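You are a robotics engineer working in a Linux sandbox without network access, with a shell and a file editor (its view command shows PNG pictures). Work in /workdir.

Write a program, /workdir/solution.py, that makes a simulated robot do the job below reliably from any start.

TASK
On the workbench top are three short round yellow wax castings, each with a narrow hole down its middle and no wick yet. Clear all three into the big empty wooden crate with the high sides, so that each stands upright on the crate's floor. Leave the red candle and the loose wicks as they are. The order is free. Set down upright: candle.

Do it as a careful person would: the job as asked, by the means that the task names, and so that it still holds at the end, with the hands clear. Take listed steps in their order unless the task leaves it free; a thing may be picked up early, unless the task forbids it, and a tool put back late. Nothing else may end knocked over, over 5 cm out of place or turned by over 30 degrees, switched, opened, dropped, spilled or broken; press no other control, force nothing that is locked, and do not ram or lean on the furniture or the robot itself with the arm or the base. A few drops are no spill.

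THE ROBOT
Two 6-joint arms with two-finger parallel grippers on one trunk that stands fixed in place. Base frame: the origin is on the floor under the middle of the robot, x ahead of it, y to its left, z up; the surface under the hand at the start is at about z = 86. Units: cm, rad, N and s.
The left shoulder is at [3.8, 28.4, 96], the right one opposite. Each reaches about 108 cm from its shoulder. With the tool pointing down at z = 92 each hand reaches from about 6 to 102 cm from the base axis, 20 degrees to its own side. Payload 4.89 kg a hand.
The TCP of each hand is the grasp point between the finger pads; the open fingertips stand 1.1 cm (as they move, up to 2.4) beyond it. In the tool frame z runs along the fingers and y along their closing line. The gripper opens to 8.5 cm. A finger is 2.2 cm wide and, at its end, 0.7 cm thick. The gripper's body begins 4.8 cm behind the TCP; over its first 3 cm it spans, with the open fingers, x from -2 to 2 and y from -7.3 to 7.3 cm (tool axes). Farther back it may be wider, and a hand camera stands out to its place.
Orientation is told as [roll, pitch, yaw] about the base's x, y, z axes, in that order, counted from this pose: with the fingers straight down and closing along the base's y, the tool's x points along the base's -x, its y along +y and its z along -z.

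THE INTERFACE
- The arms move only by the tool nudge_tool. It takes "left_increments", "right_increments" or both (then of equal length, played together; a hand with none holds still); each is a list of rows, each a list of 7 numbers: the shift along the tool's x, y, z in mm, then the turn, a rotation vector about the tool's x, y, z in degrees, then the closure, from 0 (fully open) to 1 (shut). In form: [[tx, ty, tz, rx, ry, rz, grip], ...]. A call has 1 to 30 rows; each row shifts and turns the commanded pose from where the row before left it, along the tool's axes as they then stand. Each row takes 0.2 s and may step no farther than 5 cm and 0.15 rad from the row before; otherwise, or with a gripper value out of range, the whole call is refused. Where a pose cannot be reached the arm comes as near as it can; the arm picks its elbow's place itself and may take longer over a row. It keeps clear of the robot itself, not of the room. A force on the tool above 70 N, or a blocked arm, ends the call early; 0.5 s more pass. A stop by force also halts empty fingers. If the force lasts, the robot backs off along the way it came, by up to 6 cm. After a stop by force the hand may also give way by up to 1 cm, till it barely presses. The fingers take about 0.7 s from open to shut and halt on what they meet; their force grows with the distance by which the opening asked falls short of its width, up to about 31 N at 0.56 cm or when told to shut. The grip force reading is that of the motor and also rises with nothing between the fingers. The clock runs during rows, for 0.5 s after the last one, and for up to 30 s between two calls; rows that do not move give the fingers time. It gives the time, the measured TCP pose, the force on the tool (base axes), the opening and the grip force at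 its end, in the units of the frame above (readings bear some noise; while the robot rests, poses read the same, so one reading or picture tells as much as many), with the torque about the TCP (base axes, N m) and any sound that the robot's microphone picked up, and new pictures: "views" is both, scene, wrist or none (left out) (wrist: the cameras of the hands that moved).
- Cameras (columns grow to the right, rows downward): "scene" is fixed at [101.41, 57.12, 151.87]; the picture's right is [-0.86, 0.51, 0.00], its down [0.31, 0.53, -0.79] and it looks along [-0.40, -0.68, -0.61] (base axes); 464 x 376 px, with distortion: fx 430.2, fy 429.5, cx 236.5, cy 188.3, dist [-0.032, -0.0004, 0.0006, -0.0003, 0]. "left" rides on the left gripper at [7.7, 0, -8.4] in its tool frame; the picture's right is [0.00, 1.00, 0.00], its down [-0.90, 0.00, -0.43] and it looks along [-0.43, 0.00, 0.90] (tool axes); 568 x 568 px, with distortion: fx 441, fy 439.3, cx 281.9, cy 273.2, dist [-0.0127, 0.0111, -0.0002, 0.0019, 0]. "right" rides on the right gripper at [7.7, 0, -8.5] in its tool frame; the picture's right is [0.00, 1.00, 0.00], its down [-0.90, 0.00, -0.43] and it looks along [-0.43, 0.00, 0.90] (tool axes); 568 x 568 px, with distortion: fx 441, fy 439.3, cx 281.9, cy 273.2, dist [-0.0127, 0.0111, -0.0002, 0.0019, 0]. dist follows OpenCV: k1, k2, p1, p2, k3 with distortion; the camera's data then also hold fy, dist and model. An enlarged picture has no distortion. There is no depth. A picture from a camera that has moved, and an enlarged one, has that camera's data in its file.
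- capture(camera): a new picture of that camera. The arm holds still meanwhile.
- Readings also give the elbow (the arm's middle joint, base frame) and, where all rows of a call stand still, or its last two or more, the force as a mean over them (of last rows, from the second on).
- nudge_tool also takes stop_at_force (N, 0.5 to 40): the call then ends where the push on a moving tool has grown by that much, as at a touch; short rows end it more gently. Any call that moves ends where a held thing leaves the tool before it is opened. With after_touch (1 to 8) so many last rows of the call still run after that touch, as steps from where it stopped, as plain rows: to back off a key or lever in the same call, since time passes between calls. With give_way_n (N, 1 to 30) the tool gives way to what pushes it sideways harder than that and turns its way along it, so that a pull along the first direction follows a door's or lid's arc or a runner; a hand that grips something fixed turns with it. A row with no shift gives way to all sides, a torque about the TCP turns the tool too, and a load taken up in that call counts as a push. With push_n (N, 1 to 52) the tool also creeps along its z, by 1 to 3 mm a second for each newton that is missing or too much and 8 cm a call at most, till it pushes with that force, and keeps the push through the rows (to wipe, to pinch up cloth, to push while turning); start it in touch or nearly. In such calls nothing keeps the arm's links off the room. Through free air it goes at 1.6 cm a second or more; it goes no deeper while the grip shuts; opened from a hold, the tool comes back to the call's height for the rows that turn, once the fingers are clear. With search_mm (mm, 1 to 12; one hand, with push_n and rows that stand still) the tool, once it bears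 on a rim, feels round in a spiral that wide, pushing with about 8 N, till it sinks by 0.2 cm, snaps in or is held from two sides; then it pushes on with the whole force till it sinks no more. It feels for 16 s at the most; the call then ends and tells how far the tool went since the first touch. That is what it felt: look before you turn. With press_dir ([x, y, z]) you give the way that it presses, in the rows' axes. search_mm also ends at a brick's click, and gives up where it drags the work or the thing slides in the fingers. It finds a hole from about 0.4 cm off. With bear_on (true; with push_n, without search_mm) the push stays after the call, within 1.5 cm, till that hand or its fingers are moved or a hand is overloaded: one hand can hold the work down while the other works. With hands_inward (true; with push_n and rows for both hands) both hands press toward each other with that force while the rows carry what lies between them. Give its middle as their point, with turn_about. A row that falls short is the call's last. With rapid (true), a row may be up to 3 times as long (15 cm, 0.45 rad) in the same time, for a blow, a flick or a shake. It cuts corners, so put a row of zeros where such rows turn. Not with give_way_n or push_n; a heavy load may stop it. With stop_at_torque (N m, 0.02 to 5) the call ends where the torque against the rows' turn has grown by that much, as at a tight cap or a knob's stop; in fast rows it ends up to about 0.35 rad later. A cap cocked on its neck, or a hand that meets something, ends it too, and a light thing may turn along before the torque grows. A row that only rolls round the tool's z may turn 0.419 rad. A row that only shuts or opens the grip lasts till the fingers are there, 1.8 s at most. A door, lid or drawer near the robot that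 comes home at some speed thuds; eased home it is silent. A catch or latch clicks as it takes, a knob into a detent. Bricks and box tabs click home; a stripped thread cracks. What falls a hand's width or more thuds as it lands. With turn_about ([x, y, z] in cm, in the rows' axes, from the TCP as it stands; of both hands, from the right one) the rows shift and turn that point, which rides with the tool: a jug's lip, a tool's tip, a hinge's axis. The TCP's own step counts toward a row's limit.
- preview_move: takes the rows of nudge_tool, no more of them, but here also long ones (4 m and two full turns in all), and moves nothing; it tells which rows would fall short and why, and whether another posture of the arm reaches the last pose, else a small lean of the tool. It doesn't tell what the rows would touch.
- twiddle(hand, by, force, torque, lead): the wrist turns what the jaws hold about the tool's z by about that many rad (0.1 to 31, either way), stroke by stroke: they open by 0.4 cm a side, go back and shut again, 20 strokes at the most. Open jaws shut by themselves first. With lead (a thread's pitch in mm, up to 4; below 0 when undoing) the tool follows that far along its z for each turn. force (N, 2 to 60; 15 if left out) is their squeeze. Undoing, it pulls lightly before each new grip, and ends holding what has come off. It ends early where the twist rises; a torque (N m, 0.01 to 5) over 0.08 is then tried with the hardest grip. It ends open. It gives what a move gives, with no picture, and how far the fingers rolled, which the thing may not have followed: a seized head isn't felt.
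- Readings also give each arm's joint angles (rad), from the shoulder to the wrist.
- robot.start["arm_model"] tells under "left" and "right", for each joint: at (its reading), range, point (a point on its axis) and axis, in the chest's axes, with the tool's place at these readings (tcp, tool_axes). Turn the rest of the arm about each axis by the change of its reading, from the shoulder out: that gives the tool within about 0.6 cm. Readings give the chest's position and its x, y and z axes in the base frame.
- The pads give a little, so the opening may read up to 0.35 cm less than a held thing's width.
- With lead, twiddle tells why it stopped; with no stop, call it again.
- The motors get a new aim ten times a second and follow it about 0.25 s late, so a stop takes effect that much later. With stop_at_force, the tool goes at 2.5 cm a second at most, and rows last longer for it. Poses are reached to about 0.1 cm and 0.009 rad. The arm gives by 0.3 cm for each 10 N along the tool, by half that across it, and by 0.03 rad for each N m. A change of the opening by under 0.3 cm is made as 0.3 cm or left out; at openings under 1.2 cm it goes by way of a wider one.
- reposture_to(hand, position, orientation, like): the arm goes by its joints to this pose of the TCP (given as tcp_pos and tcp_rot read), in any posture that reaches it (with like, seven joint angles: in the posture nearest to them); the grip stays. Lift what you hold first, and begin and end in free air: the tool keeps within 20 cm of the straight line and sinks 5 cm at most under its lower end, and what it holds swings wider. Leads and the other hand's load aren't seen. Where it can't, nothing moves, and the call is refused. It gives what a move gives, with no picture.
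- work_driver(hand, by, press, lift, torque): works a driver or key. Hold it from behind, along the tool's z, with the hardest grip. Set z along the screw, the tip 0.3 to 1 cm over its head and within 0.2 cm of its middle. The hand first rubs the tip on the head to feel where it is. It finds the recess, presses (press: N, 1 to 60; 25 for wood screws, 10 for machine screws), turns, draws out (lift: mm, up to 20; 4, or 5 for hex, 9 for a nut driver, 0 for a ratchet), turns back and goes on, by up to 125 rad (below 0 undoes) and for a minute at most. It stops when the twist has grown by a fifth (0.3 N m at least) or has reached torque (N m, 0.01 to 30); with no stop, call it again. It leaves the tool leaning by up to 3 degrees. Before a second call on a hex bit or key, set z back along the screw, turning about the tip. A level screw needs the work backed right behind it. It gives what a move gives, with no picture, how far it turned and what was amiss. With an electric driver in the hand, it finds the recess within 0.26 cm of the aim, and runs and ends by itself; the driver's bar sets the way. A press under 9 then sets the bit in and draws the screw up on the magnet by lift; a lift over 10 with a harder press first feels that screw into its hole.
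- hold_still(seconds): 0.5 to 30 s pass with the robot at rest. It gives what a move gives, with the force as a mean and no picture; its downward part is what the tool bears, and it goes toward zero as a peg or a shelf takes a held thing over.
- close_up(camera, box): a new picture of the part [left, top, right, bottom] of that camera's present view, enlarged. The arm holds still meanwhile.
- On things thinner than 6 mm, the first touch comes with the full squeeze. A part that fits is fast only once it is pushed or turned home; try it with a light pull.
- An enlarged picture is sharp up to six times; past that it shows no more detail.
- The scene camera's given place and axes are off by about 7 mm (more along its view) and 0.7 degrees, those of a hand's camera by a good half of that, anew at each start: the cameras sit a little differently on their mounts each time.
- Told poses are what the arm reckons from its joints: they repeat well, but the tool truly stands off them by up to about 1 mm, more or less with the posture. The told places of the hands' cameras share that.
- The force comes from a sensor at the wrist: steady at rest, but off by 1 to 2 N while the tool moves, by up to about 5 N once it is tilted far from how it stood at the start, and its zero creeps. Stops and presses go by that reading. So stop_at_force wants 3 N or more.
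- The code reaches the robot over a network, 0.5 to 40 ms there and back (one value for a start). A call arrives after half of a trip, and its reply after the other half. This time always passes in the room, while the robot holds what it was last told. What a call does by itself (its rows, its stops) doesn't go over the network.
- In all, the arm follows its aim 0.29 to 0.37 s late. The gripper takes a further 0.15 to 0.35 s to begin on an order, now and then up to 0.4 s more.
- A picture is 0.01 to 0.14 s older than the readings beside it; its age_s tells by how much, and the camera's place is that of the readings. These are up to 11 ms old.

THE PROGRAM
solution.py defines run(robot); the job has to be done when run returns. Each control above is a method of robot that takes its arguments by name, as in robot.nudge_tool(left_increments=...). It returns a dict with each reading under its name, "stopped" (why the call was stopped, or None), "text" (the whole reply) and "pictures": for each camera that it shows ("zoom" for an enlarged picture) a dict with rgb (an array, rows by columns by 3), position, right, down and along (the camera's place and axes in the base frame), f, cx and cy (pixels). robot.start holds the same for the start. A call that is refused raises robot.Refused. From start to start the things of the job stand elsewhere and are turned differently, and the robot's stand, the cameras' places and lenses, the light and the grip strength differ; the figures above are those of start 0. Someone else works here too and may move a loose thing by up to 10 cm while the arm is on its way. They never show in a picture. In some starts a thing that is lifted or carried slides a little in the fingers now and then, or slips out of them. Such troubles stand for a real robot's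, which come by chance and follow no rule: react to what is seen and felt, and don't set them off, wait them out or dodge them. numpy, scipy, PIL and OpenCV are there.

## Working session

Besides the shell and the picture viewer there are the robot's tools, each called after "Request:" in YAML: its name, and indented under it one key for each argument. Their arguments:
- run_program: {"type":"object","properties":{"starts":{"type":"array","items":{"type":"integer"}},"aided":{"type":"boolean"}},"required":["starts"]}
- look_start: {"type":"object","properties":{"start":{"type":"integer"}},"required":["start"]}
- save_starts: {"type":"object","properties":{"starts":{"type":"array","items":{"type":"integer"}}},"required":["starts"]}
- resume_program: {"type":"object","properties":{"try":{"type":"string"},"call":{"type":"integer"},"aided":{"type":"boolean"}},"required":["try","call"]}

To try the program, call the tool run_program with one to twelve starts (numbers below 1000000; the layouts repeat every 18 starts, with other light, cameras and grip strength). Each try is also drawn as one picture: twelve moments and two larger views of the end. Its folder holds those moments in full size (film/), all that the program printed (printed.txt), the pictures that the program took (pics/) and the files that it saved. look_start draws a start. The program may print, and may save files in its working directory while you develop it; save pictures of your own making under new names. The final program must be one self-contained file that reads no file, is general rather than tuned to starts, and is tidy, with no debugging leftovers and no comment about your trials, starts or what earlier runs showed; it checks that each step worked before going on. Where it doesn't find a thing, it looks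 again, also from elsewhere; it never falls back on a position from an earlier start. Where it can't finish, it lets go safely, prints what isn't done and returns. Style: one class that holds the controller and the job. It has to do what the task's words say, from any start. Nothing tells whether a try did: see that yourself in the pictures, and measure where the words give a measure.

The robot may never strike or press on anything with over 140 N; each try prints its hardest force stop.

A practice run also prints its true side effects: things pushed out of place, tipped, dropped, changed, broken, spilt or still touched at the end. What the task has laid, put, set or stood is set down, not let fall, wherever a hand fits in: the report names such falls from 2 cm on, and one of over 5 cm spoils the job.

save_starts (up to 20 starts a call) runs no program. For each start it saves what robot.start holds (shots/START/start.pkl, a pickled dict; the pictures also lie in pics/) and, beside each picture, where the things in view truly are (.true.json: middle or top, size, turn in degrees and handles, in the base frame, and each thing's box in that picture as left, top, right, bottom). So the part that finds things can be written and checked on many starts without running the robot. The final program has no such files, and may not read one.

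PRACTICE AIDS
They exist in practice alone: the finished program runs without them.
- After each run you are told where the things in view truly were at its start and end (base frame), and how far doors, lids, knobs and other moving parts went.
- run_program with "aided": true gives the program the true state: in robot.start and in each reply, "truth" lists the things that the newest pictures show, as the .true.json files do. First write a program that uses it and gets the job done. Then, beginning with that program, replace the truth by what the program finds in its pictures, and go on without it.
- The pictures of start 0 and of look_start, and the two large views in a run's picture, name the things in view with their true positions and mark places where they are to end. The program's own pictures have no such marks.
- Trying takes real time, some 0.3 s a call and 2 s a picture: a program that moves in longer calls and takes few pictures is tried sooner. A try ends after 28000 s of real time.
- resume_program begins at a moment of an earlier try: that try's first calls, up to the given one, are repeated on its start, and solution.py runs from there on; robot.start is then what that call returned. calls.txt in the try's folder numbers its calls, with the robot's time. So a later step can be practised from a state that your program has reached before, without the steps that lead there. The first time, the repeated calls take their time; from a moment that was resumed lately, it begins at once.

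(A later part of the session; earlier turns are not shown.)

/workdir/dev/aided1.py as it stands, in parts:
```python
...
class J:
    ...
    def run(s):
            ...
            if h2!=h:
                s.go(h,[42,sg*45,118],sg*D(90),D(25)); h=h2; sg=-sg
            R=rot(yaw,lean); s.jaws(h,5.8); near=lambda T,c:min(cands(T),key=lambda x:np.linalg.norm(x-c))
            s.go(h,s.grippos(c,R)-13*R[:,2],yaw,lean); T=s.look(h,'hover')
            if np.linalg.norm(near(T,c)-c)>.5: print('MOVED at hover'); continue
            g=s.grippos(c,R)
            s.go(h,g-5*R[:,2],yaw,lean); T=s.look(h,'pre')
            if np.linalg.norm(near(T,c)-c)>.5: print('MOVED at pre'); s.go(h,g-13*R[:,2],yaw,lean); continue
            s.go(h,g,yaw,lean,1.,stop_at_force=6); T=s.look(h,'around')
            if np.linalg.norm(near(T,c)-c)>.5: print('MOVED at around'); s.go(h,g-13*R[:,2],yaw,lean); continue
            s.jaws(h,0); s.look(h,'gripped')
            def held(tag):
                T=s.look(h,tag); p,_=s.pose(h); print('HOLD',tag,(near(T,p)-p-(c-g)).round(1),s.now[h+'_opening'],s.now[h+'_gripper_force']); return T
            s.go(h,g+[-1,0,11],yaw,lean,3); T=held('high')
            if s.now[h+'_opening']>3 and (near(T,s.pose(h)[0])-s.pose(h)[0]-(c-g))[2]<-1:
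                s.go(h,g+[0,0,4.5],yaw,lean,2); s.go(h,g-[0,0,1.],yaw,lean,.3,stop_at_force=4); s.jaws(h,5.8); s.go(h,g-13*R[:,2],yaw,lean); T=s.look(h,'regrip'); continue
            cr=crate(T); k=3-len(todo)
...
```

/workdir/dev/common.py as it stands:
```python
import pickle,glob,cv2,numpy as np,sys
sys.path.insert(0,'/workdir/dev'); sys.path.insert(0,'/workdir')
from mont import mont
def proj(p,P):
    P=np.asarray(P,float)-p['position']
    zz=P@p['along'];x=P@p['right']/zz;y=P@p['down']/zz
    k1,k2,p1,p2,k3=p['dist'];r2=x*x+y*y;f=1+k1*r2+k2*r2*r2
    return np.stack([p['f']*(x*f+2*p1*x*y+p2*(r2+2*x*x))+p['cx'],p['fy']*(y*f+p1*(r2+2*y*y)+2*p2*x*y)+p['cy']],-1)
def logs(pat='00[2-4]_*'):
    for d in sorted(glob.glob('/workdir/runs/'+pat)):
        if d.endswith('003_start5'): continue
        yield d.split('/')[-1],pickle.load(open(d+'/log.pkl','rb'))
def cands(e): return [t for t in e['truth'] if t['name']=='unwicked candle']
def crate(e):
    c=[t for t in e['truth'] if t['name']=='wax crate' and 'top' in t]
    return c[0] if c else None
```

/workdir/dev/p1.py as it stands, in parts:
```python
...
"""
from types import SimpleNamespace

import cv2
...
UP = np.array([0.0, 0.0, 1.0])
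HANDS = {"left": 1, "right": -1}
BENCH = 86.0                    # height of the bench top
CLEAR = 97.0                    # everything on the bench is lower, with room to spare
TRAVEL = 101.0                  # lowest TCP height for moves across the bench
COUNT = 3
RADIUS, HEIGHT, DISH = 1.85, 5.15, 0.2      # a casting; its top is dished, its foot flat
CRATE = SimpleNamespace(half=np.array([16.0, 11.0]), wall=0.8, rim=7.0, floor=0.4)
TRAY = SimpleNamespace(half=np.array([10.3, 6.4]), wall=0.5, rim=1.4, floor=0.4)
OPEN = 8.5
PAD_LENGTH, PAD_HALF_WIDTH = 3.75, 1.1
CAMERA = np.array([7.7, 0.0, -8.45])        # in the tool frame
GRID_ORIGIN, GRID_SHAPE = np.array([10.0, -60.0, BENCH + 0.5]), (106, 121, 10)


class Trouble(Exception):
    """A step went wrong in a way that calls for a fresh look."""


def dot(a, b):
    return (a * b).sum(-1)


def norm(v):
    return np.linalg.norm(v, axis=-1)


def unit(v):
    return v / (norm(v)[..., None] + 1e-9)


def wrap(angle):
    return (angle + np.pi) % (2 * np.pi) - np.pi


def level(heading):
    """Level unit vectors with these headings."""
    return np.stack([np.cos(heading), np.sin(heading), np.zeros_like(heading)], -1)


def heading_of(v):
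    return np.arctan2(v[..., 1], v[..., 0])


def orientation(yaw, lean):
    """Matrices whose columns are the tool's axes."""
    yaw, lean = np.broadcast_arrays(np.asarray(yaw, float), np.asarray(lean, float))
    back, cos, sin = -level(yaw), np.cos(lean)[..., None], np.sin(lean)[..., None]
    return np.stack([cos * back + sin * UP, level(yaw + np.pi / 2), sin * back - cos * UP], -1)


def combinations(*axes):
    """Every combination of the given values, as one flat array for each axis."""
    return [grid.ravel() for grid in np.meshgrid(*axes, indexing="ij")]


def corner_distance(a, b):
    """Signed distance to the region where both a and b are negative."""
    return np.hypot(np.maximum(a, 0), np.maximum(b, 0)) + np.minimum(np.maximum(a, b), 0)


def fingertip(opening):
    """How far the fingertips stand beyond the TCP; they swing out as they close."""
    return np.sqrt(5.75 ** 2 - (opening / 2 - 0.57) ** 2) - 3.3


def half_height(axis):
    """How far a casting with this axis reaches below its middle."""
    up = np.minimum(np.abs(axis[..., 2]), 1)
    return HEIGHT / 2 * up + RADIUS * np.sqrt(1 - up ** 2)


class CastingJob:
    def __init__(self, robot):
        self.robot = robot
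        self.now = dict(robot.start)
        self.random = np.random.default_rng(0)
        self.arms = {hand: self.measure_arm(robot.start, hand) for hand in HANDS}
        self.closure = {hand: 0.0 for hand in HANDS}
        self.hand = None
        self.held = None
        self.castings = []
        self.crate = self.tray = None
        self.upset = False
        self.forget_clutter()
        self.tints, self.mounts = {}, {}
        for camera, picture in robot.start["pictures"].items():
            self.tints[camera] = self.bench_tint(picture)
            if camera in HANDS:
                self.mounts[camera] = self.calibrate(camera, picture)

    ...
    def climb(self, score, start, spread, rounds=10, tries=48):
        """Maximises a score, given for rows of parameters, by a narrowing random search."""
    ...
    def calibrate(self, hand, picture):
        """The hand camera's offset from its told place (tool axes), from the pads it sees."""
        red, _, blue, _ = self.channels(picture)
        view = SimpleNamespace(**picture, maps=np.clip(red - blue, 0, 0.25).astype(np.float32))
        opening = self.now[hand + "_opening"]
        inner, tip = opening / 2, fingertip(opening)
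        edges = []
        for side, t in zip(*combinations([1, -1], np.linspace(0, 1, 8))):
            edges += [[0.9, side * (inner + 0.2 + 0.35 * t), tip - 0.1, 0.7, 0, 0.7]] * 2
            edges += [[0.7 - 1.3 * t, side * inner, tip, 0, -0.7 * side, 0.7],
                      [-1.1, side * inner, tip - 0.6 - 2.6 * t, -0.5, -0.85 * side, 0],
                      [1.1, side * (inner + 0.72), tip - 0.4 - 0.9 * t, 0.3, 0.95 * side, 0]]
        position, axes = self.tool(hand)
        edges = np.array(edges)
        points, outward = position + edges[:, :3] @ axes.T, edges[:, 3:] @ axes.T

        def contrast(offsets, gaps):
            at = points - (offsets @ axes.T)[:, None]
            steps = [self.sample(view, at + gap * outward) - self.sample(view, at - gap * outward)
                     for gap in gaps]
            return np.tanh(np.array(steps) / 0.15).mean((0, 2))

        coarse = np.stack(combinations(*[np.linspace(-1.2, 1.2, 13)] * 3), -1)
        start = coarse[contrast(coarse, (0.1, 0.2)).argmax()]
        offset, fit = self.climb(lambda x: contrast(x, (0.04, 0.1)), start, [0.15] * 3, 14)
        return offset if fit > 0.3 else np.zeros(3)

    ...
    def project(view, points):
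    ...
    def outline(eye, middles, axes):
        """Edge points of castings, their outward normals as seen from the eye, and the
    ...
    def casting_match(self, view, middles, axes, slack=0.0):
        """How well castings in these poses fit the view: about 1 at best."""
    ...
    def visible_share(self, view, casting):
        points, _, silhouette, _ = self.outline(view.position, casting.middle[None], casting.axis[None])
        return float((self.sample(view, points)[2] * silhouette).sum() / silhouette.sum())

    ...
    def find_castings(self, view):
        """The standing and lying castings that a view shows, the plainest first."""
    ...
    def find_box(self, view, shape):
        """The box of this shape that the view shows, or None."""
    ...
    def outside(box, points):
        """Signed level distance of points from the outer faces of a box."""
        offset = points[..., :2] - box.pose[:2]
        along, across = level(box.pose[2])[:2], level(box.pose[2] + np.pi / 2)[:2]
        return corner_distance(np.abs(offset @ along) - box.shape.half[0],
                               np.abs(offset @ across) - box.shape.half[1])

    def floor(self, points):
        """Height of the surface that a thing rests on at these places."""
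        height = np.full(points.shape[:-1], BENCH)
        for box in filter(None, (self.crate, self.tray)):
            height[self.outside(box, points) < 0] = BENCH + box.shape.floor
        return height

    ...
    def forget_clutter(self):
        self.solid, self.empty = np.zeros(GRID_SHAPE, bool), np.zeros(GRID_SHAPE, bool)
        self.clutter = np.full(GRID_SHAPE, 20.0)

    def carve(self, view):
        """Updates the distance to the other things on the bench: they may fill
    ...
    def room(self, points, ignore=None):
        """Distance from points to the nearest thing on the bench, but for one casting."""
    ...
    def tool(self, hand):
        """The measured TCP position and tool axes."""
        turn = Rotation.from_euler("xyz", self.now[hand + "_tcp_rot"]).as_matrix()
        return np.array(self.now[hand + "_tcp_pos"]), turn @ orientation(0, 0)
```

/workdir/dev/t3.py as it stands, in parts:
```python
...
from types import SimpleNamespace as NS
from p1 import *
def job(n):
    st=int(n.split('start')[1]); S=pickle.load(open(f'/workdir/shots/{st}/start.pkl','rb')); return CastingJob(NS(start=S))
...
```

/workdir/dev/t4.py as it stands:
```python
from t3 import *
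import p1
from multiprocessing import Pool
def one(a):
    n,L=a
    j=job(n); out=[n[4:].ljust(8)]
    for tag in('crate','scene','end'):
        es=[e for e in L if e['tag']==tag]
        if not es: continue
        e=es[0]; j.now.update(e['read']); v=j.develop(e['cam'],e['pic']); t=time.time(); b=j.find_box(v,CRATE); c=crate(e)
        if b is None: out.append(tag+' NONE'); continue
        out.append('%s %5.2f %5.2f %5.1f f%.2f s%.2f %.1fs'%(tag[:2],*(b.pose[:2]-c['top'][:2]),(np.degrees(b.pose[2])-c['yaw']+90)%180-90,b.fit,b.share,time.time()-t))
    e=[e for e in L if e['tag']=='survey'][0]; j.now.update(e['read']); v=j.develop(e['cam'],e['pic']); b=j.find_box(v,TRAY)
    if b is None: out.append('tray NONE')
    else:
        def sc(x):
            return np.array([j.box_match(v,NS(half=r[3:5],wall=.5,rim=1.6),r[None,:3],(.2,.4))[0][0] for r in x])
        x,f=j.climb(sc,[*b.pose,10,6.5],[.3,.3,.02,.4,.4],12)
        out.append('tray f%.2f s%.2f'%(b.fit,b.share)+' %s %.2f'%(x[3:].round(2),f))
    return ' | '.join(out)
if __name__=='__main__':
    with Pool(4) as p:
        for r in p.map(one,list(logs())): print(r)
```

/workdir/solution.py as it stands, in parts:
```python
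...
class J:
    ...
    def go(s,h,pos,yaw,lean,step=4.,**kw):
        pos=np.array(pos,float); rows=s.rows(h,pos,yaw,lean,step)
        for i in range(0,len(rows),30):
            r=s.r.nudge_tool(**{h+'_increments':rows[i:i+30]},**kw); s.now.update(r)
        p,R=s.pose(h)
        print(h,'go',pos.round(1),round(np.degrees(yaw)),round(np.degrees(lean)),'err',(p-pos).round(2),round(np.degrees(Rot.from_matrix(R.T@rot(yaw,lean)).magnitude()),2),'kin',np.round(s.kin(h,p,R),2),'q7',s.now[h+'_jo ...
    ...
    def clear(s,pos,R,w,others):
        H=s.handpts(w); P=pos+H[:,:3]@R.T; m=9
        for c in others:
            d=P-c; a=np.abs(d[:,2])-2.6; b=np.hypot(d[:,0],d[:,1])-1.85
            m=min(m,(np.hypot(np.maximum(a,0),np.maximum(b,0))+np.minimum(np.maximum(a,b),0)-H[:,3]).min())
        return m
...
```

```bash
cd /workdir/dev; cat > p2.txt <<'E'

    def pose(self, hand):
        position, axes = self.tool(hand)
        pose = np.array([*position, heading_of(axes[:, 1]) - np.pi / 2, np.arctan2(axes[2, 0], -axes[2, 2])])
        return self.posture(hand, pose).poses

    def posture(self, hand, poses):
        """How the arm stands in these poses. A positive strain means that it can't, and
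        the poses come back with their yaws counted the way that the wrist has to roll."""
        arm = self.arms[hand]
        x, _, z = np.moveaxis(orientation(poses[..., 3], poses[..., 4]), -1, 0)
        wrist = poses[..., :3] - arm.tool * z
        radius = norm((wrist - arm.base)[..., :2])
        heading = heading_of(wrist - arm.base) - np.arcsin(np.clip(arm.offset / radius, -1, 1))
        side = level(heading + np.pi / 2)
        link = unit(np.cross(z, side))
        roll = np.arctan2(dot(np.cross(link, x), z), -dot(link, x))
        bend = wrist - arm.link * link
        joints = np.stack([wrist, bend, bend - arm.offset * side / 2, bend - arm.offset * side], -2)
        stretch = norm(joints[..., 3, :] - arm.base)
        excess = stretch - (arm.reach - 1.2)
        strain = np.max([excess, 26 - stretch, 20 - radius, 30 * (np.abs(roll) - arm.roll + 0.2),
                         TRUNK - joints[..., :2, 0].min(-1),
                         -ACROSS - HANDS[hand] * np.minimum(wrist, poses[..., :3])[..., 1]], 0)
        poses = poses.copy()
        poses[..., 3] = heading + roll + wrap(poses[..., 3] - heading - roll)
        return SimpleNamespace(poses=poses, joints=joints, heading=heading, excess=excess, strain=strain)

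    def spheres(self, hand, poses, openings):
        """Centres and radii of spheres that cover the hand and the wrist."""
        rows = list(BODY)
        for opening in openings:
            inner, tip = opening / 2, fingertip(opening)
            rows += [[x * spread, side * (inner + out), tip - back, radius]
                     for out, back, spread, radius in FINGER for x in (-1, 0, 1) for side in (1, -1)]
            rows += [[0, y * (inner / 2 + 3.1), -6.6, 2.1] for y in np.linspace(-1, 1, 5)]
        rows = np.array(rows)
        turned = rows[:, :3] @ np.swapaxes(orientation(poses[..., 3], poses[..., 4]), -1, -2)
        centres = np.concatenate([poses[..., None, :3] + turned, self.posture(hand, poses).joints], -2)
        return centres, np.r_[rows[:, 3], [5.5] * 4]

    def leeway(self, hand, poses, openings, ignore=None):
        """Room around the hand in poses that it comes to from above; negative if out of reach."""
        reached = self.posture(hand, np.stack([poses, raised(poses, RISE)])).strain.max(0) < 0
        centres, radii = self.spheres(hand, poses[reached], openings)
        over_floor = centres[..., 2] - self.floor(centres) - radii
        leeway = np.full(len(poses), -1.0)
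        leeway[reached] = np.minimum(self.room(centres, ignore) - radii, 3 * over_floor - 0.6).min(-1)
        return leeway

    def within_reach(self, hand, poses):
        """The poses, drawn toward the shoulder where the arm would be overstretched."""
        poses = poses.copy()
        for _ in range(3):
            posture = self.posture(hand, poses)
            poses[..., :3] -= np.maximum(posture.excess + 0.05, 0)[..., None] * 1.1 * level(posture.heading)
        return poses

    def aloft(self, hand, poses):
        """The poses, raised until the hand and its load are clear of all that is on the bench."""
        centres, radii = self.spheres(hand, poses, [self.now[hand + "_opening"]])
        lowest = (centres[..., 2] - radii).min(-1)
        if self.held:
            middle, axis = self.carried(self.held, poses)
            lowest = np.minimum(lowest, middle[..., 2] - half_height(axis))
        return self.within_reach(hand, raised(poses, np.maximum(CLEAR - lowest, 0)))

    @staticmethod
    def carried(hold, poses):
        """Middle and axis of a casting that a hand in these poses holds."""
        axes = orientation(poses[..., 3], poses[..., 4])
        return poses[..., :3] + axes @ hold.middle, axes @ hold.axis

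    # -------------------------------------------------------------------- motion

    def nudge(self, rows, **options):
        rows = [[*map(float, row), self.closure[self.hand]] for row in rows]
        self.now.update(self.robot.nudge_tool(**{self.hand + "_increments": rows}, **options))

    def jaws(self, opening):
        closure = float(np.clip(1 - opening / OPEN, 0, 1))
        if closure != self.closure[self.hand]:
            self.closure[self.hand] = closure
            self.nudge([[0] * 6])

    def check_grip(self):
        if self.held and self.now[self.hand + "_opening"] < self.held.width - 0.6:
            self.held, self.upset = None, True
            raise Trouble("the casting slipped out of the fingers")

    def follow(self, waypoints, step=4.0, **options):
        """Moves the hand through poses. With stop_at_force, tells whether it touched."""
        path = np.vstack([self.pose(self.hand), waypoints])
        moves = np.diff(path, axis=0)
        marks = np.r_[0, np.cumsum(np.maximum(norm(moves[:, :3]) / step, norm(moves[:, 3:]) / 0.13))]
        stops = np.linspace(0, marks[-1], int(marks[-1] + 0.97) + 1)[1:]
        path = np.stack([np.interp(stops, marks, column) for column in path.T], -1)
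        for first in range(0, len(path), 30):
            position, axes = self.tool(self.hand)
            rows = []
            for pose in path[first:first + 30]:
                following = orientation(*pose[3:])
                turn = Rotation.from_matrix(axes.T @ following).as_rotvec(degrees=True)
                rows.append([*(10 * (pose[:3] - position) @ axes), *turn])
                position, axes = pose[:3], following
            self.nudge(rows, **options)
            self.check_grip()
            if self.now["stopped"] and "stop_at_force" in options:
                return True
            miss = self.pose(self.hand) - pose
            if self.now["stopped"] or norm(miss[:3]) > 0.8 or norm(wrap(miss[3:])) > 0.06:
                raise Trouble(self.now["stopped"] or "the arm fell short")
        return False

    def shaft(self, pose):
        """Poses from this one up into free air, the first stretch straight up."""
        top = self.aloft(self.hand, pose)
        return [pose, self.within_reach(self.hand, raised(pose, min(RISE, top[2] - pose[2]))), top]

    def rise(self):
        self.follow(self.shaft(self.pose(self.hand))[1:], 3.0)

    def route(self, start, goal):
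        """A path through free air. A load is taken round other things rather than over them."""
        t = np.linspace(0, 1, 21)[:, None]

        def paths(bends):
            path = np.tile(start + t * (goal - start), (len(bends), 1, 1))
            path[..., :2] += 3 * t * (1 - t) * ((1 - t) * bends[:, None, :2] + t * bends[:, None, 2:])
            bearing = heading_of(path[..., :3] - self.arms[self.hand].base)
            path[..., 3] += bearing - np.linspace(bearing[:, 0], bearing[:, -1], len(t), axis=1)
            return self.within_reach(self.hand, path)

        def merit(bends):
            path = paths(bends)
            lengths = norm(np.gradient(path[..., :3], axis=1))
            cost = lengths + 5 * np.maximum(self.posture(self.hand, path).strain, 0)
            if self.held:
                path[..., 2] = BENCH + 2
                cost += 0.15 * lengths * np.maximum(8 - self.room(path[..., :3]), 0) ** 2
            return -cost.sum(1)

        length = norm(goal[:3] - start[:3])
        bends = self.climb(merit, np.zeros(4), [0.35 * length * (length > 12)] * 4)[0]
        return self.aloft(self.hand, paths(bends[None])[0])

    def travel(self, goal):
        """Goes up, across through free air, and down to a pose."""
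        self.rise()
        goal, above, top = self.shaft(self.posture(self.hand, goal).poses)
        self.follow(self.route(self.pose(self.hand), top), 3.0 if self.held else 4.0)
        self.follow([above, goal], 2.5)

    def work_with(self, hand):
        """Parks the other hand out of this one's way."""
        if hand != self.hand:
            self.hand = next(other for other in HANDS if other != hand)
            side = HANDS[self.hand]
            self.travel(PARK * [1, side, 1, side, 1])
            self.hand = hand

    # ------------------------------------------------------------------- looking

    def blocked(self, eye, point, ignore=None):
        """Whether something stands in the line of sight to a point."""
        sight = point + np.linspace(2.5, 12, 10)[:, None] * unit(eye - point)[..., None, :]
        return self.room(sight, ignore).min(-1) < 0.6

    def aim(self, point, distance, tilt=0.0, headings=YAWS, ignore=None):
        """Brings a hand camera to look at a point, from above or tilted toward one of some headings."""
        heading, flip, bearing = combinations(headings, [1, -1], np.radians([12, 20, 28]))
        eye = point - distance * (np.sin(tilt) * level(heading) - np.cos(tilt) * UP)
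        yaw, lean = heading + np.pi * (flip > 0), bearing + flip * tilt
        wanted = np.c_[eye - orientation(yaw, lean) @ CAMERA, yaw, lean]
        options = []
        for hand in [self.hand] if self.held else HANDS:
            poses = self.aloft(hand, wanted)
            shift = norm(poses - wanted)
            merit = self.convenience(hand, poses) - 0.2 * shift - np.abs(bearing - np.radians(20))
            merit -= 3 * self.blocked(eye, point, ignore)
            poses_ok = (self.leeway(hand, poses, [OPEN]) > 1) & (shift < 0.4 * distance)
            options += [(m, hand, pose) for m, pose in zip(merit[poses_ok], poses[poses_ok])]
        if options:
            _, hand, pose = max(options, key=lambda option: option[0])
            self.work_with(hand)
            if not self.held:
                self.rise()
                self.jaws(OPEN)
            self.travel(pose)
        return bool(options)

    def look(self, boxes=False):
        """Takes a picture with the working hand and updates what is known."""
        self.now.update(self.robot.capture(camera=self.hand))
        view = self.develop(self.hand, self.now["pictures"][self.hand])
        if self.held:
            self.check_grip()
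            self.measure_hold(view)
        if boxes:
            self.update_boxes(view)
        self.track(view)
        self.carve(view)
        return view

    def measure_hold(self, view):
        """Finds how the casting now sits in the fingers, and masks it out of the view."""
        position, axes = self.tool(self.hand)
        middle, axis = position + axes @ self.held.middle, axes @ self.held.axis
        back = np.cross(UP, axes[:, 1])

        def slid(x):
            turned = Rotation.from_rotvec(x[:, 2:] * axes[:, 1]).apply(axis)
            return middle - x[:, :1] * UP + x[:, 1:2] * back, turned

        def match(x, slack=0.0):
            return self.casting_match(view, *slid(x), slack) - 0.3 * np.abs(x[:, 2])

        coarse = np.stack(combinations(np.arange(-0.4, 3.7, 0.4), np.arange(-1.6, 1.7, 0.4),
                                       np.radians(np.arange(-40, 41, 10))), -1)
        best, fit = self.climb(match, coarse[match(coarse, 0.15).argmax()], [0.25, 0.2, 0.06])
        if fit > 0.35:
            (middle,), (axis,) = slid(best[None])
            self.held.middle, self.held.axis = (middle - position) @ axes, axis @ axes
        points, normals, _, _ = self.outline(view.position, middle[None], axis[None])
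        hull = cv2.convexHull(np.stack(self.project(view, (points + 0.3 * normals)[0]), -1).astype(np.int32))
        view.maps[..., 2] = cv2.fillConvexPoly(view.maps[..., 2].copy(), hull, 0)

    def update_boxes(self, view):
        crate, tray = self.find_box(view, CRATE), self.find_box(view, TRAY)
        if crate and (not self.crate or crate.share > self.crate.share):
            self.crate = crate
        if tray and (not self.tray or tray.fit * tray.share > self.tray.fit * self.tray.share):
            if not self.crate or self.outside(self.crate, tray.pose) > TRAY.half[1] - 1:
                self.tray = tray

    def track(self, view):
        """Matches the castings in a view to the known ones, drops those that are gone, adds new ones."""
        found = self.find_castings(view)
        for old in self.castings:
            twins = [new for new in found if norm(new.middle - old.middle) < 2 and stands(new) == stands(old)]
            if twins:
                new = twins[0]
                found = [other for other in found if other is not new]
                old.seen = self.now["clock"]
                if self.visible_share(view, new) > 0.6:
                    old.middle, old.axis = new.middle, new.axis * (1 if new.axis @ old.axis > 0 else -1)
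            elif self.visible_share(view, old) > 0.8 and not self.blocked(view.position, old.middle, old):
                old.gone = self.casting_match(view, old.middle[None], old.axis[None], 0.5)[0] < 0.4
        for new in found:
            if new.fit > 0.6 and self.visible_share(view, new) > 0.7:
                for old in self.castings:
                    old.gone |= norm(old.middle - new.middle) < 3.2
                self.remember(new.middle, new.axis, known=stands(new) and not self.upset)
        self.castings = [casting for casting in self.castings if not casting.gone]

    def remember(self, middle, axis, known, placed=False):
        """Notes a casting. If it is known which end is its top, the axis points there."""
        self.castings.append(SimpleNamespace(middle=middle, axis=axis, known=known, placed=placed,
                                             gone=False, seen=self.now["clock"]))
        return self.castings[-1]

    def survey(self):
        """Looks over the middle of the bench, and farther out while something is missing."""
        self.forget_clutter()
        self.crate = self.tray = None
        for count, (x, y, distance) in enumerate(SCAN):
            if count >= 3 and self.crate and len(self.castings) + bool(self.held) >= COUNT:
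                break
            wander = min(self.setbacks, 3) * self.random.uniform(-3, 3, 2)
            if self.aim(np.array([x + wander[0], y + wander[1], BENCH]), distance):
                self.look(boxes=True)
        if not self.crate:
            raise Trouble("the crate was not found")
        if self.crate.share < 0.8 and self.aim(np.array([*self.crate.pose[:2], BENCH]), 44):
            self.look(boxes=True)
        self.surveyed = True

    def find_top(self, casting):
        """Points a fallen casting's axis at its dished end, from slanting close-ups."""
        evidence = DISH / 3 * stands(casting)
        for turn in range(4):
            if stands(casting):
                tilt, headings = 0.7, YAWS[:len(YAWS) // 3] + turn * 2.1
            else:
                tilt, headings = 0.6 - 0.08 * turn, heading_of(casting.axis) + turn * np.pi + [-0.3, 0, 0.3]
            if not self.aim(casting.middle, 25, tilt, np.array(headings), casting):
                continue
            view = self.look()
            if casting.gone:
                raise Trouble("the fallen casting has moved")
            centre = np.array(self.project(view, casting.middle))
            half = 4.2 * view.f / norm(casting.middle - view.position)
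            box = np.clip([*(centre - half), *(centre + half)], 0, min(view.rgb.shape[:2]) - 1)
            picture = self.robot.close_up(camera=self.hand, box=[int(edge) for edge in box])["pictures"]["zoom"]
            depth = self.hole_depth(self.develop(self.hand, picture, view.black, 2.0), casting)
            if depth is not None:
                facing = np.sign(casting.axis @ (view.position - casting.middle))
                evidence += facing * np.clip(depth - DISH / 2, -0.6 * DISH, 0.6 * DISH)
            if abs(evidence) > 0.75 * DISH:
                break
        casting.axis, casting.known = casting.axis * (1 if evidence >= 0 else -1), True

    # ------------------------------------------------------------------ planning

    def convenience(self, hand, poses):
        """Favours the working hand, little rolling and a slack arm; after setbacks, also chance."""
        posture = self.posture(hand, poses)
        roll = np.abs(posture.poses[:, 3] - self.pose(hand)[3])
        chance = 0.15 * min(self.setbacks, 4) * self.random.random(len(poses))
        return chance - 0.4 * (hand != self.hand) - 0.08 * roll - 0.02 * np.maximum(posture.strain + 6, 0)

    @staticmethod
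    def grip_poses(middle, axis, yaw, lean, lift):
        """Poses with the pads a little above a casting's middle, and toward its top if it lies."""
        pads = middle + np.multiply.outer(lift, UP) + 0.6 * np.cross(np.cross(UP, axis), UP)
        return np.c_[pads - 0.42 * orientation(yaw, lean)[..., 2], yaw, lean]

    def grips(self, casting):
        """Ways to take a casting, the best first."""
        heading = heading_of(casting.axis)
        if stands(casting):
            families = [(YAWS, 2 * RADIUS, (0.9, 1.4, 2.0))]
        else:
            families = [([heading + turn * np.pi / 2], HEIGHT if turn % 2 else 2 * RADIUS, (0.5, 0.9))
                        for turn in range(4)]
        grips = []
        for hand, (yaws, width, lifts), slack in product(HANDS, families, (2.1, 1.3)):
            yaw, lean, lift = combinations(yaws, LEANS, lifts)
            poses = self.grip_poses(casting.middle, casting.axis * (width < HEIGHT), yaw, lean, lift)
            leeway = self.leeway(hand, poses, [width + slack, width], casting)
            merit = (np.minimum(leeway, 1) + self.convenience(hand, poses) + 0.6 * slack
                     - 0.6 * lift - np.abs(lean - BEST_LEAN))
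            for one_lean in np.unique(lean[leeway > 0.25]):
                best = np.where((lean == one_lean) & (leeway > 0.25), merit, -np.inf).argmax()
                grips.append(SimpleNamespace(casting=casting, hand=hand, pose=poses[best], width=width,
                                             opening=width + slack, merit=merit[best]))
        return sorted(grips, key=lambda grip: -grip.merit)

    @staticmethod
    def hold_of(grip):
        """How a grip will hold its casting, in the tool frame."""
        axes = orientation(*grip.pose[3:])
        return SimpleNamespace(middle=(grip.casting.middle - grip.pose[:3]) @ axes * [1, 0, 1],
                               axis=grip.casting.axis @ axes, width=grip.width, opening=grip.opening,
                               origin=grip.casting.middle[:2])

    def crate_spots(self):
        x, y = combinations(np.linspace(-12, 12, 13), np.linspace(-6, 6, 7))
        pose = self.crate.pose
        return pose[:2] + np.outer(x, level(pose[2])[:2]) + np.outer(y, level(pose[2] + np.pi / 2)[:2])

    def bench_spots(self):
        """The roomiest places where the bench was seen to be bare."""
        x, y = combinations(np.arange(20, 90, 3), np.arange(24, 97, 3))
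        spots = GRID_ORIGIN + np.c_[x, y, np.ones(len(x))]
        bare = ndimage.binary_erosion(self.empty[..., 0], iterations=3)[x, y] & (self.floor(spots) == BENCH)
        order = np.argsort(-np.minimum(self.room(spots[bare]), 9) + 0.03 * np.abs(spots[bare, 1]))
        return spots[bare][order[:80], :2]

    def plan_put(self, hand, hold, spots, upright=True):
        """The best way to stand a held casting on one of these spots, or to lay it
        there so that it can then be stood up; None if there is none."""
        tilt = np.arccos(np.clip((orientation(0, LEANS) @ hold.axis)[:, 2], -1, 1))
        misfit = tilt if upright else np.abs(tilt - np.pi / 2)
        gap = self.room(np.c_[spots, np.full(len(spots), BENCH + 2)]) - (RADIUS if upright else HEIGHT / 2)
        spot, option, yaw = combinations(np.flatnonzero(gap > 0.8), np.flatnonzero(misfit < 0.22), YAWS[::2])
        if not len(spot):
            return None
        offset, axis = self.carried(hold, np.c_[np.zeros((len(yaw), 3)), yaw, LEANS[option]])
        middle = np.c_[spots[spot], self.floor(spots[spot]) + half_height(axis)]
        poses = np.c_[middle - offset, yaw, LEANS[option]]
        leeway = self.leeway(hand, poses, [hold.width, hold.opening])
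        if not upright:
            lean = np.full(len(yaw), STANDING_UP)
            again = self.grip_poses(middle, axis, heading_of(axis), lean, 0.9)
            leeway = np.minimum(leeway, np.max([self.leeway(h, again, [6.0]) for h in HANDS], 0) - 0.4)
        merit = (np.minimum(leeway, 1.8) + 0.3 * np.minimum(gap[spot], 5) - 5 * misfit[option]
                 + self.convenience(hand, poses) + 0.02 * np.minimum(norm(spots[spot] - hold.origin), 70))
        best = np.where(leeway > 0.25, merit, -np.inf).argmax()
        return poses[best] if leeway[best] > 0.25 else None

    def destinations(self):
        """Where a casting may go, in order: standing in the crate, standing on the bench, lying."""
        crate, bench = self.crate_spots(), self.bench_spots()
        return [(crate, True), (bench, True), (bench, False), (crate, False)]

    def plan_pick(self, castings):
        """The grip that brings one of these castings farthest toward standing in the crate."""
        grips = sorted((grip for c in castings for grip in self.grips(c)), key=lambda grip: -grip.merit)
        for rank, (spots, upright) in enumerate(self.destinations()):
            tried = set()
            for grip in grips:
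                hold = self.hold_of(grip)
                kind = (grip.hand, *np.round(hold.axis, 2), *np.round(hold.middle))
                if kind in tried or (rank and grip.casting.axis[2] > 0.5):
                    continue
                tried.add(kind)
                others, self.castings = self.castings, [c for c in self.castings if c is not grip.casting]
                pose = self.plan_put(grip.hand, hold, spots, upright)
                self.castings = others
                if pose is not None:
                    return grip
        return None

    # ----------------------------------------------------------------- the job

    def pick(self, grip):
        """Comes down on a casting in stages, looking at each, and grips it if it has stayed put."""
        casting = grip.casting
        self.work_with(grip.hand)
        self.rise()
        self.jaws(grip.opening)
        planned, grip.pose = casting.middle, self.posture(grip.hand, grip.pose).poses
        hover = raised(grip.pose, 11.5)
        hover[:3] += 13 * np.sin(grip.pose[4]) * level(grip.pose[3])
        self.travel(self.aloft(grip.hand, hover))
        for height in (RISE - 1, 0, None):
            self.look()
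            shift = casting.middle - planned
            planned, grip.pose[:3] = casting.middle, grip.pose[:3] + shift
            if casting.gone or norm(shift) > 1 or self.leeway(grip.hand, grip.pose[None], [grip.opening], casting) < 0.1:
                return self.rise()
            if height:
                self.travel(raised(grip.pose, height))
            elif height == 0 and self.follow([grip.pose], 1.0, stop_at_force=6):
                raise Trouble("the fingers met something on the way down")
        grip.pose = self.pose(grip.hand)
        self.jaws(0)
        if abs(self.now[grip.hand + "_opening"] - grip.width) > 0.5:
            self.jaws(grip.opening)
            raise Trouble("the fingers did not close on the casting")
        self.held = self.hold_of(grip)
        self.castings = [other for other in self.castings if other is not casting]

    def plan_delivery(self):
        for spots, upright in self.destinations():
            pose = self.plan_put(self.hand, self.held, spots, upright)
            if pose is not None:
                return pose
        raise Trouble("no free place for the casting was found")

    def deliver(self):
        """Lifts the held casting and takes it to its place, or back if it has slid to the fingertips."""
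        self.rise()
        self.look()
        pose = self.pose(self.hand)
        middle, axis = self.carried(self.held, pose)
        if pose[2] - middle[2] > 3.3 and norm(middle[:2] - self.held.origin) < 5 and self.regrips < 3:
            back = self.plan_put(self.hand, self.held, self.held.origin[None], axis[2] > 0.5)
            if back is not None:
                self.regrips += 1
                return self.set_down(back)
        self.travel(self.aloft(self.hand, self.plan_delivery()))
        view = self.look()
        crate = self.fit_box(view, CRATE, self.crate.pose, 0.2)
        if crate.share > 0.25 and (crate.fit < 0.55 or norm(crate.pose[:2] - self.crate.pose[:2]) > 1.5):
            raise Trouble("the crate is not where it was")
        self.set_down(self.plan_delivery())

    def set_down(self, pose):
        """Lowers the held casting until it bears, lets go, and looks whether it stays."""
        self.travel(raised(pose, 3.5))
        goal = raised(self.posture(self.hand, pose).poses, -1.5)
        for _ in range(3):
            touched = self.follow([goal], 0.3, stop_at_force=4)
            self.look()
            middle, axis = self.carried(self.held, self.pose(self.hand))
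            gap = middle[2] - half_height(axis) - self.floor(middle[None])[0]
            if touched and gap < 1.2:
                break
        else:
            raise Trouble("the casting did not come to rest on the floor")
        opening, self.held = self.held.opening, None
        self.jaws(opening)
        self.released = self.now["clock"]
        axis = np.sign(axis[2]) * UP if abs(axis[2]) > 0.5 else unit(axis * [1, 1, 0])
        middle[2] = self.floor(middle[None])[0] + half_height(axis)
        placed = bool(axis[2] > 0.5 and self.outside(self.crate, middle) < 0)
        casting = self.remember(middle, axis, True, placed)
        self.rise()
        self.look()
        if casting.gone:
            self.upset = True
            raise Trouble("the casting did not stay as it was set down")
        if placed:
            self.setbacks = self.regrips = 0

    def step(self):
        """Does the next thing that needs doing; tells whether the job is done."""
        placed = [casting for casting in self.castings if casting.placed]
        loose = [casting for casting in self.castings if not casting.placed]
        if not self.surveyed:
            self.survey()
        elif self.held:
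            self.deliver()
        elif len(placed) >= COUNT:
            return self.confirm(placed)
        elif not loose:
            raise Trouble("a casting is missing")
        elif any(not casting.known for casting in loose):
            self.find_top(next(casting for casting in loose if not casting.known))
        else:
            grip = self.plan_pick(loose)
            if not grip:
                raise Trouble("no safe grip was found")
            self.pick(grip)
        return False

    def confirm(self, placed):
        """Tells whether all castings are seen standing in the crate, with the hands clear."""
        began = self.now["clock"]
        for point in [np.mean([c.middle for c in placed], 0)] + [c.middle for c in placed]:
            if any(c.seen <= began for c in placed) and self.aim(point, 36):
                self.look()
        return all(c.seen > began and not c.gone for c in placed)

    def let_go(self):
        """Leaves a held casting on the first thing under it and takes the hand away."""
        if self.held:
            pose = self.pose(self.hand)
            self.follow([raised(pose, BENCH + 2.6 - pose[2])], 0.4, stop_at_force=4)
            opening, self.held = self.held.opening, None
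            self.jaws(opening)
        if self.hand:
            self.rise()

    def run(self):
        for _ in range(STEPS):
            try:
                if self.step():
                    print("All three castings stand upright in the crate.")
                    return
            except (Trouble, self.robot.Refused) as trouble:
                print(f"Looking again: {trouble}.")
                self.surveyed = False
                self.setbacks += 1
                if self.setbacks > PATIENCE:
                    break
        with suppress(Trouble, self.robot.Refused):
            self.let_go()
        standing = sum(c.axis[2] > 0.5 and self.outside(self.crate, c.middle) < 0 for c in self.castings if self.crate)
        print(f"Not done: {COUNT - standing} of the {COUNT} castings not set upright in the crate.")


def run(robot):
    CastingJob(robot).run()
E
python3 - <<'E'
s=open('p1.py').read()
s=s.replace('from types import SimpleNamespace\n','from contextlib import suppress\nfrom itertools import product\nfrom types import SimpleNamespace\n')
s=s.replace('''TRAVEL = 101.0                  # lowest TCP height for moves across the bench
''','''SHELF = (88.0, 139.0)           # front edge and underside of the shelf over the bench
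''')
s=s.replace('''PAD_LENGTH, PAD_HALF_WIDTH = 3.75, 1.1
CAMERA = np.array([7.7, 0.0, -8.45])        # in the tool frame
''','''CAMERA = np.array([7.7, 0.0, -8.45])        # in the tool frame
# Spheres on a finger: out from the pad's face, back from its tip, spread across it, radius.
FINGER = [(0.38, 0.35, 0.75, 0.4), (0.38, 1.1, 0.75, 0.4), (0.45, 1.9, 0.75, 0.45), (0.6, 2.7, 0.8, 0.6),
          (0.9, 3.6, 0.7, 0.8), (1.6, 4.5, 0.7, 0.8), (2.5, 5.1, 0.7, 0.7)]
# Spheres on the gripper's body and its camera: centre in the tool frame, radius.
BODY = [(0, 0, -10.5, 4.2), (0, 0, -14, 4.2), (0, 0, -18.5, 4.3), (8.2, 0, -9.5, 3.2), (5.5, 0, -12.5, 3.0)]
TRUNK, ACROSS = 20.0, 32.0      # a wrist stays ahead of this x, and no farther than this on the other side
PARK = np.array([40.0, 52.0, 118.0, np.pi / 2, 0.4])        # of the left hand; mirrored for the right
RISE = 6.0                      # a hand comes to its work and leaves it straight up, by this much
YAWS, LEANS = np.radians(np.arange(0, 360, 10)), np.radians(np.arange(-40, 61, 5))
BEST_LEAN, STANDING_UP = np.radians(30), np.radians(50)
# Points of the bench to look at, and from how far.
SCAN = [(38, 0, 44), (62, 0, 40), (86, 0, 34), (38, 25, 42), (62, 28, 40), (86, 22, 34),
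        (86, -22, 34), (62, -28, 40), (38, -25, 42)]
STEPS, PATIENCE = 80, 7
''')
s=s.replace('''class CastingJob:
''','''def raised(poses, height):
    return poses + np.multiply.outer(height, [0, 0, 1, 0, 0])


def stands(casting):
    return abs(casting.axis[2]) > 0.5


class CastingJob:
''')
s=s.replace('''        self.upset = False
''','''        self.surveyed = self.upset = False
        self.setbacks = self.regrips = 0
''')
s=s.replace('''        for box in filter(None, (self.crate, self.tray)):
            wall =''','''        room = np.minimum(room, corner_distance(SHELF[0] - points[..., 0], SHELF[1] - points[..., 2]))
        for box in filter(None, (self.crate, self.tray)):
            wall =''')
p2=open('p2.txt').read().replace('''        self.released = self.now["clock"]\n''','').replace("-ACROSS - HANDS[hand] * np.minimum(wrist, poses[..., :3])[..., 1]]","-ACROSS - HANDS[hand] * wrist[..., 1], -ACROSS - HANDS[hand] * poses[..., 1]]")
open('core.py','w').write(s+p2)
E
sed -i 's/from p1 import/from core import/' t3.py; sed -i 's/^import p1$//' t4.py
cat > wrap.txt <<'E'


# ---- development logging (not part of the final program)
import pickle, builtins, traceback, time
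LOGF = open('log.txt', 'w'); PICS = []
def log(*a): builtins.print(*a, file=LOGF, flush=True)
def print(*a): log('PRINT', *a); builtins.print(*a)
def r1(x, n=1): return np.round(np.asarray(x, float), n).tolist()
def pp(p): return r1(p[:3]) + r1(np.degrees(p[3:]), 0)
class Dev(CastingJob):
    def follow(s, w, step=4.0, **o):
        try: return super().follow(w, step, **o)
        finally:
            h = s.hand; log('  go', h, pp(np.array(w)[-1]), 'at', pp(s.pose(h)), 'F', r1(s.now[h+'_contact_force']), 'op', s.now[h+'_opening'], s.now['stopped'] or '', s.now.get('sound') or '', 't', s.now['clock'])
    def jaws(s, w):
        super().jaws(w); log('  jaws', round(w, 1), s.now[s.hand+'_opening'], s.now[s.hand+'_gripper_force'], r1(s.now[s.hand+'_contact_force']))
    def develop(s, cam, pic, *a):
        PICS.append(dict(tag=getattr(s, 'doing', ''), cam=cam, pic=pic, truth=s.now.get('truth'), read={k: v for k, v in s.now.items() if k.startswith(('left', 'right', 'clock'))}))
        return super().develop(cam, pic, *a)
    def look(s, boxes=False):
        v = super().look(boxes)
        log(' LOOK', len(PICS)-1, [(r1(c.middle), r1(c.axis), 'KP'[c.placed] if c.known else '?', '*' if c.seen == s.now['clock'] else '') for c in s.castings],
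            ('held', r1(s.held.middle), r1(s.held.axis, 2)) if s.held else '', [(r1(b.pose[:2]), round(np.degrees(b.pose[2])), r1([b.fit, b.share], 2)) for b in (s.crate, s.tray) if b] if boxes else '')
        if s.now.get('truth'): log('   truth', [(t['centre'], t['tilt']) for t in s.now['truth'] if t['name'] == 'unwicked candle'])
        return v
    def fit_box(s, v, shape, start, shift):
        b = super().fit_box(v, shape, start, shift)
        if shift < .3: log('  cratecheck', r1(b.pose - start, 2), r1([b.fit, b.share], 2))
        return b
    def hole_depth(s, v, c):
        d = super().hole_depth(v, c); log('  DEPTH', len(PICS)-1, d, 'facing', np.sign(c.axis @ (v.position - c.middle))); return d
    def pick(s, g):
        log('PICK', g.hand, pp(g.pose), round(g.opening, 1), 'merit', round(g.merit, 2), 'leeway', r1(s.leeway(g.hand, g.pose[None], [g.opening, g.width], g.casting), 2)); s.doing = 'pick'; return super().pick(g)
    def deliver(s): log('DELIVER'); s.doing = 'deliver'; return super().deliver()
    def set_down(s, p): log('SET', pp(p), 'leeway', r1(s.leeway(s.hand, p[None], [s.held.opening, s.held.width]), 2)); s.doing = 'set'; return super().set_down(p)
    def survey(s): log('SURVEY'); s.doing = 'survey'; return super().survey()
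    def find_top(s, c): log('FINDTOP', r1(c.middle), r1(c.axis)); s.doing = 'top'; super().find_top(c); log('  top ->', r1(c.axis))
    def confirm(s, p): log('CONFIRM'); s.doing = 'confirm'; return super().confirm(p)
#EXTRA
def run(robot):
    j = Dev(robot); t = time.process_time()
    try: j.run()
    except Exception: log(traceback.format_exc()); raise
    finally:
        log('END clock', j.now['clock'], 'cpu', round(time.process_time() - t)); pickle.dump(PICS, open('log.pkl', 'wb'))
E
cat > build.sh <<'E'
#!/bin/sh
# usage: build.sh [extra.txt]  -> dev solution;  build.sh final -> core only
cd /workdir/dev
if [ "$1" = final ]; then cp core.py ../solution.py; exit; fi
python3 - "$1" <<'P'
import sys
w=open('wrap.txt').read()
if sys.argv[1]: w=w.replace('#EXTRA',open(sys.argv[1]).read())
open('../solution.py','w').write(open('core.py').read()+w)
P
E
chmod +x build.sh; ./build.sh
cat > t9.py <<'E'
from t3 import *
for n,L in logs():
    j=job(n); e=[e for e in L if e['tag']=='survey'][0]; h=e['cam']; j.hand=h; j.closure[h]=0
    for e in L[:3]:
        if e['cam']=='scene': continue
        j.now.update(e['read']); v=j.develop(h,e['pic']); j.update_boxes(v); j.track(v); j.carve(v)
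    t=time.time(); g=j.plan_pick(j.castings); t1=time.time()-t
    if g is None: print(n,'NONE',len(j.castings)); continue
    hold=j.hold_of(g); lw=j.leeway(g.hand,g.pose[None],[g.opening,g.width],g.casting); j.castings=[c for c in j.castings if c is not g.casting]
    j.hand=g.hand; j.held=hold; p=j.plan_delivery(); t=time.time(); R=j.route(j.aloft(g.hand,j.posture(g.hand,g.pose).poses),j.aloft(g.hand,j.posture(g.hand,p).poses))
    pp=lambda p:np.r_[p[:3].round(1),np.degrees(p[3:]).round()].tolist()
    print(n[4:],h,g.hand,pp(g.pose),round(g.opening,1),lw.round(2),'put',pp(p),'t %.1f %.1f'%(t1,time.time()-t),R[[5,10,15],:2].round().tolist(),j.posture(g.hand,R).strain.max().round(1))
E
python3 t9.py
```

```text
start0 left left [96.4, 2.6, 90.2, 140.0, 30.0] 5.8 [1.24] put [44.2, 0.3, 90.2, 120.0, 30.0] t 0.3 0.0 [[94.0, 10.0], [88.0, 26.0], [74.0, 29.0]] -0.5
start1 right right [86.9, 3.0, 90.3, 260.0, 20.0] 5.8 [0.7] put [39.1, -4.9, 90.3, 240.0, 20.0] t 0.5 0.0 [[68.0, 17.0], [56.0, 21.0], [47.0, 13.0]] -0.1
start2 right right [86.7, -2.9, 90.2, 230.0, 30.0] 5.8 [1.05] put [31.2, -4.6, 90.2, 300.0, 30.0] t 0.6 0.0 [[79.0, -6.0], [64.0, -7.0], [46.0, -6.0]] -8.0
start3 right right [85.1, -10.7, 90.2, 230.0, 30.0] 5.8 [1.54] put [33.0, -1.2, 90.2, 300.0, 30.0] t 0.6 0.0 [[73.0, -16.0], [60.0, -30.0], [46.0, -31.0]] -8.4
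start4 right right [86.4, -7.9, 90.2, 230.0, 30.0] 5.8 [1.09] put [37.0, -21.1, 90.2, 300.0, 30.0] t 0.6 0.0 [[68.0, -28.0], [57.0, -42.0], [49.0, -43.0]] -10.6
start6 left left [82.0, 13.3, 90.2, 120.0, 30.0] 5.8 [0.97] put [27.7, -4.6, 90.2, 40.0, 30.0] t 0.6 0.0 [[65.0, 4.0], [49.0, 2.0], [35.0, 1.0]] -8.9
start0 left left [96.9, 8.2, 90.2, 120.0, 30.0] 5.8 [0.81] put [44.3, -1.7, 90.2, 120.0, 30.0] t 0.4 0.0 [[89.0, 25.0], [71.0, 23.0], [52.0, 11.0]] -0.1
start10 left left [91.5, 2.8, 90.2, 120.0, 30.0] 5.8 [1.07] put [40.2, -25.4, 90.2, 80.0, 30.0] t 0.5 0.0 [[76.0, -13.0], [63.0, -18.0], [53.0, -20.0]] -3.1
start12 left left [91.8, 13.4, 90.2, 120.0, 30.0] 5.8 [0.88] put [40.1, -7.2, 90.2, 80.0, 30.0] t 0.5 0.0 [[86.0, 27.0], [70.0, 34.0], [52.0, 26.0]] -5.8
start15 left left [91.1, 1.8, 90.2, 100.0, 30.0] 5.8 [0.91] put [43.1, 24.6, 90.2, 80.0, 30.0] t 0.5 0.0 [[71.0, 39.0], [56.0, 44.0], [46.0, 34.0]] -0.1
start6 left left [80.2, -1.6, 90.2, 90.0, 30.0] 5.8 [1.01] put [27.5, -4.6, 90.2, 40.0, 30.0] t 0.7 0.0 [[73.0, 2.0], [57.0, 3.0], [40.0, 1.0]] -6.7
start7 left left [89.7, 1.0, 90.2, 100.0, 30.0] 5.8 [1.69] put [42.8, -8.0, 90.2, 100.0, 30.0] t 0.6 0.0 [[80.0, 3.0], [64.0, 3.0], [49.0, -0.0]] -1.1
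start8 left left [92.2, 8.1, 90.2, 120.0, 30.0] 5.8 [0.81] put [42.3, -12.4, 90.2, 80.0, 30.0] t 0.5 0.0 [[72.0, -1.0], [57.0, -2.0], [48.0, -3.0]] -4.2
start9 right right [81.8, -1.9, 90.8, 260.0, 25.0] 5.8 [1.09] put [30.7, -4.2, 90.8, 300.0, 25.0] t 0.6 0.0 [[71.0, 6.0], [61.0, 11.0], [48.0, 9.0]] -6.8
```

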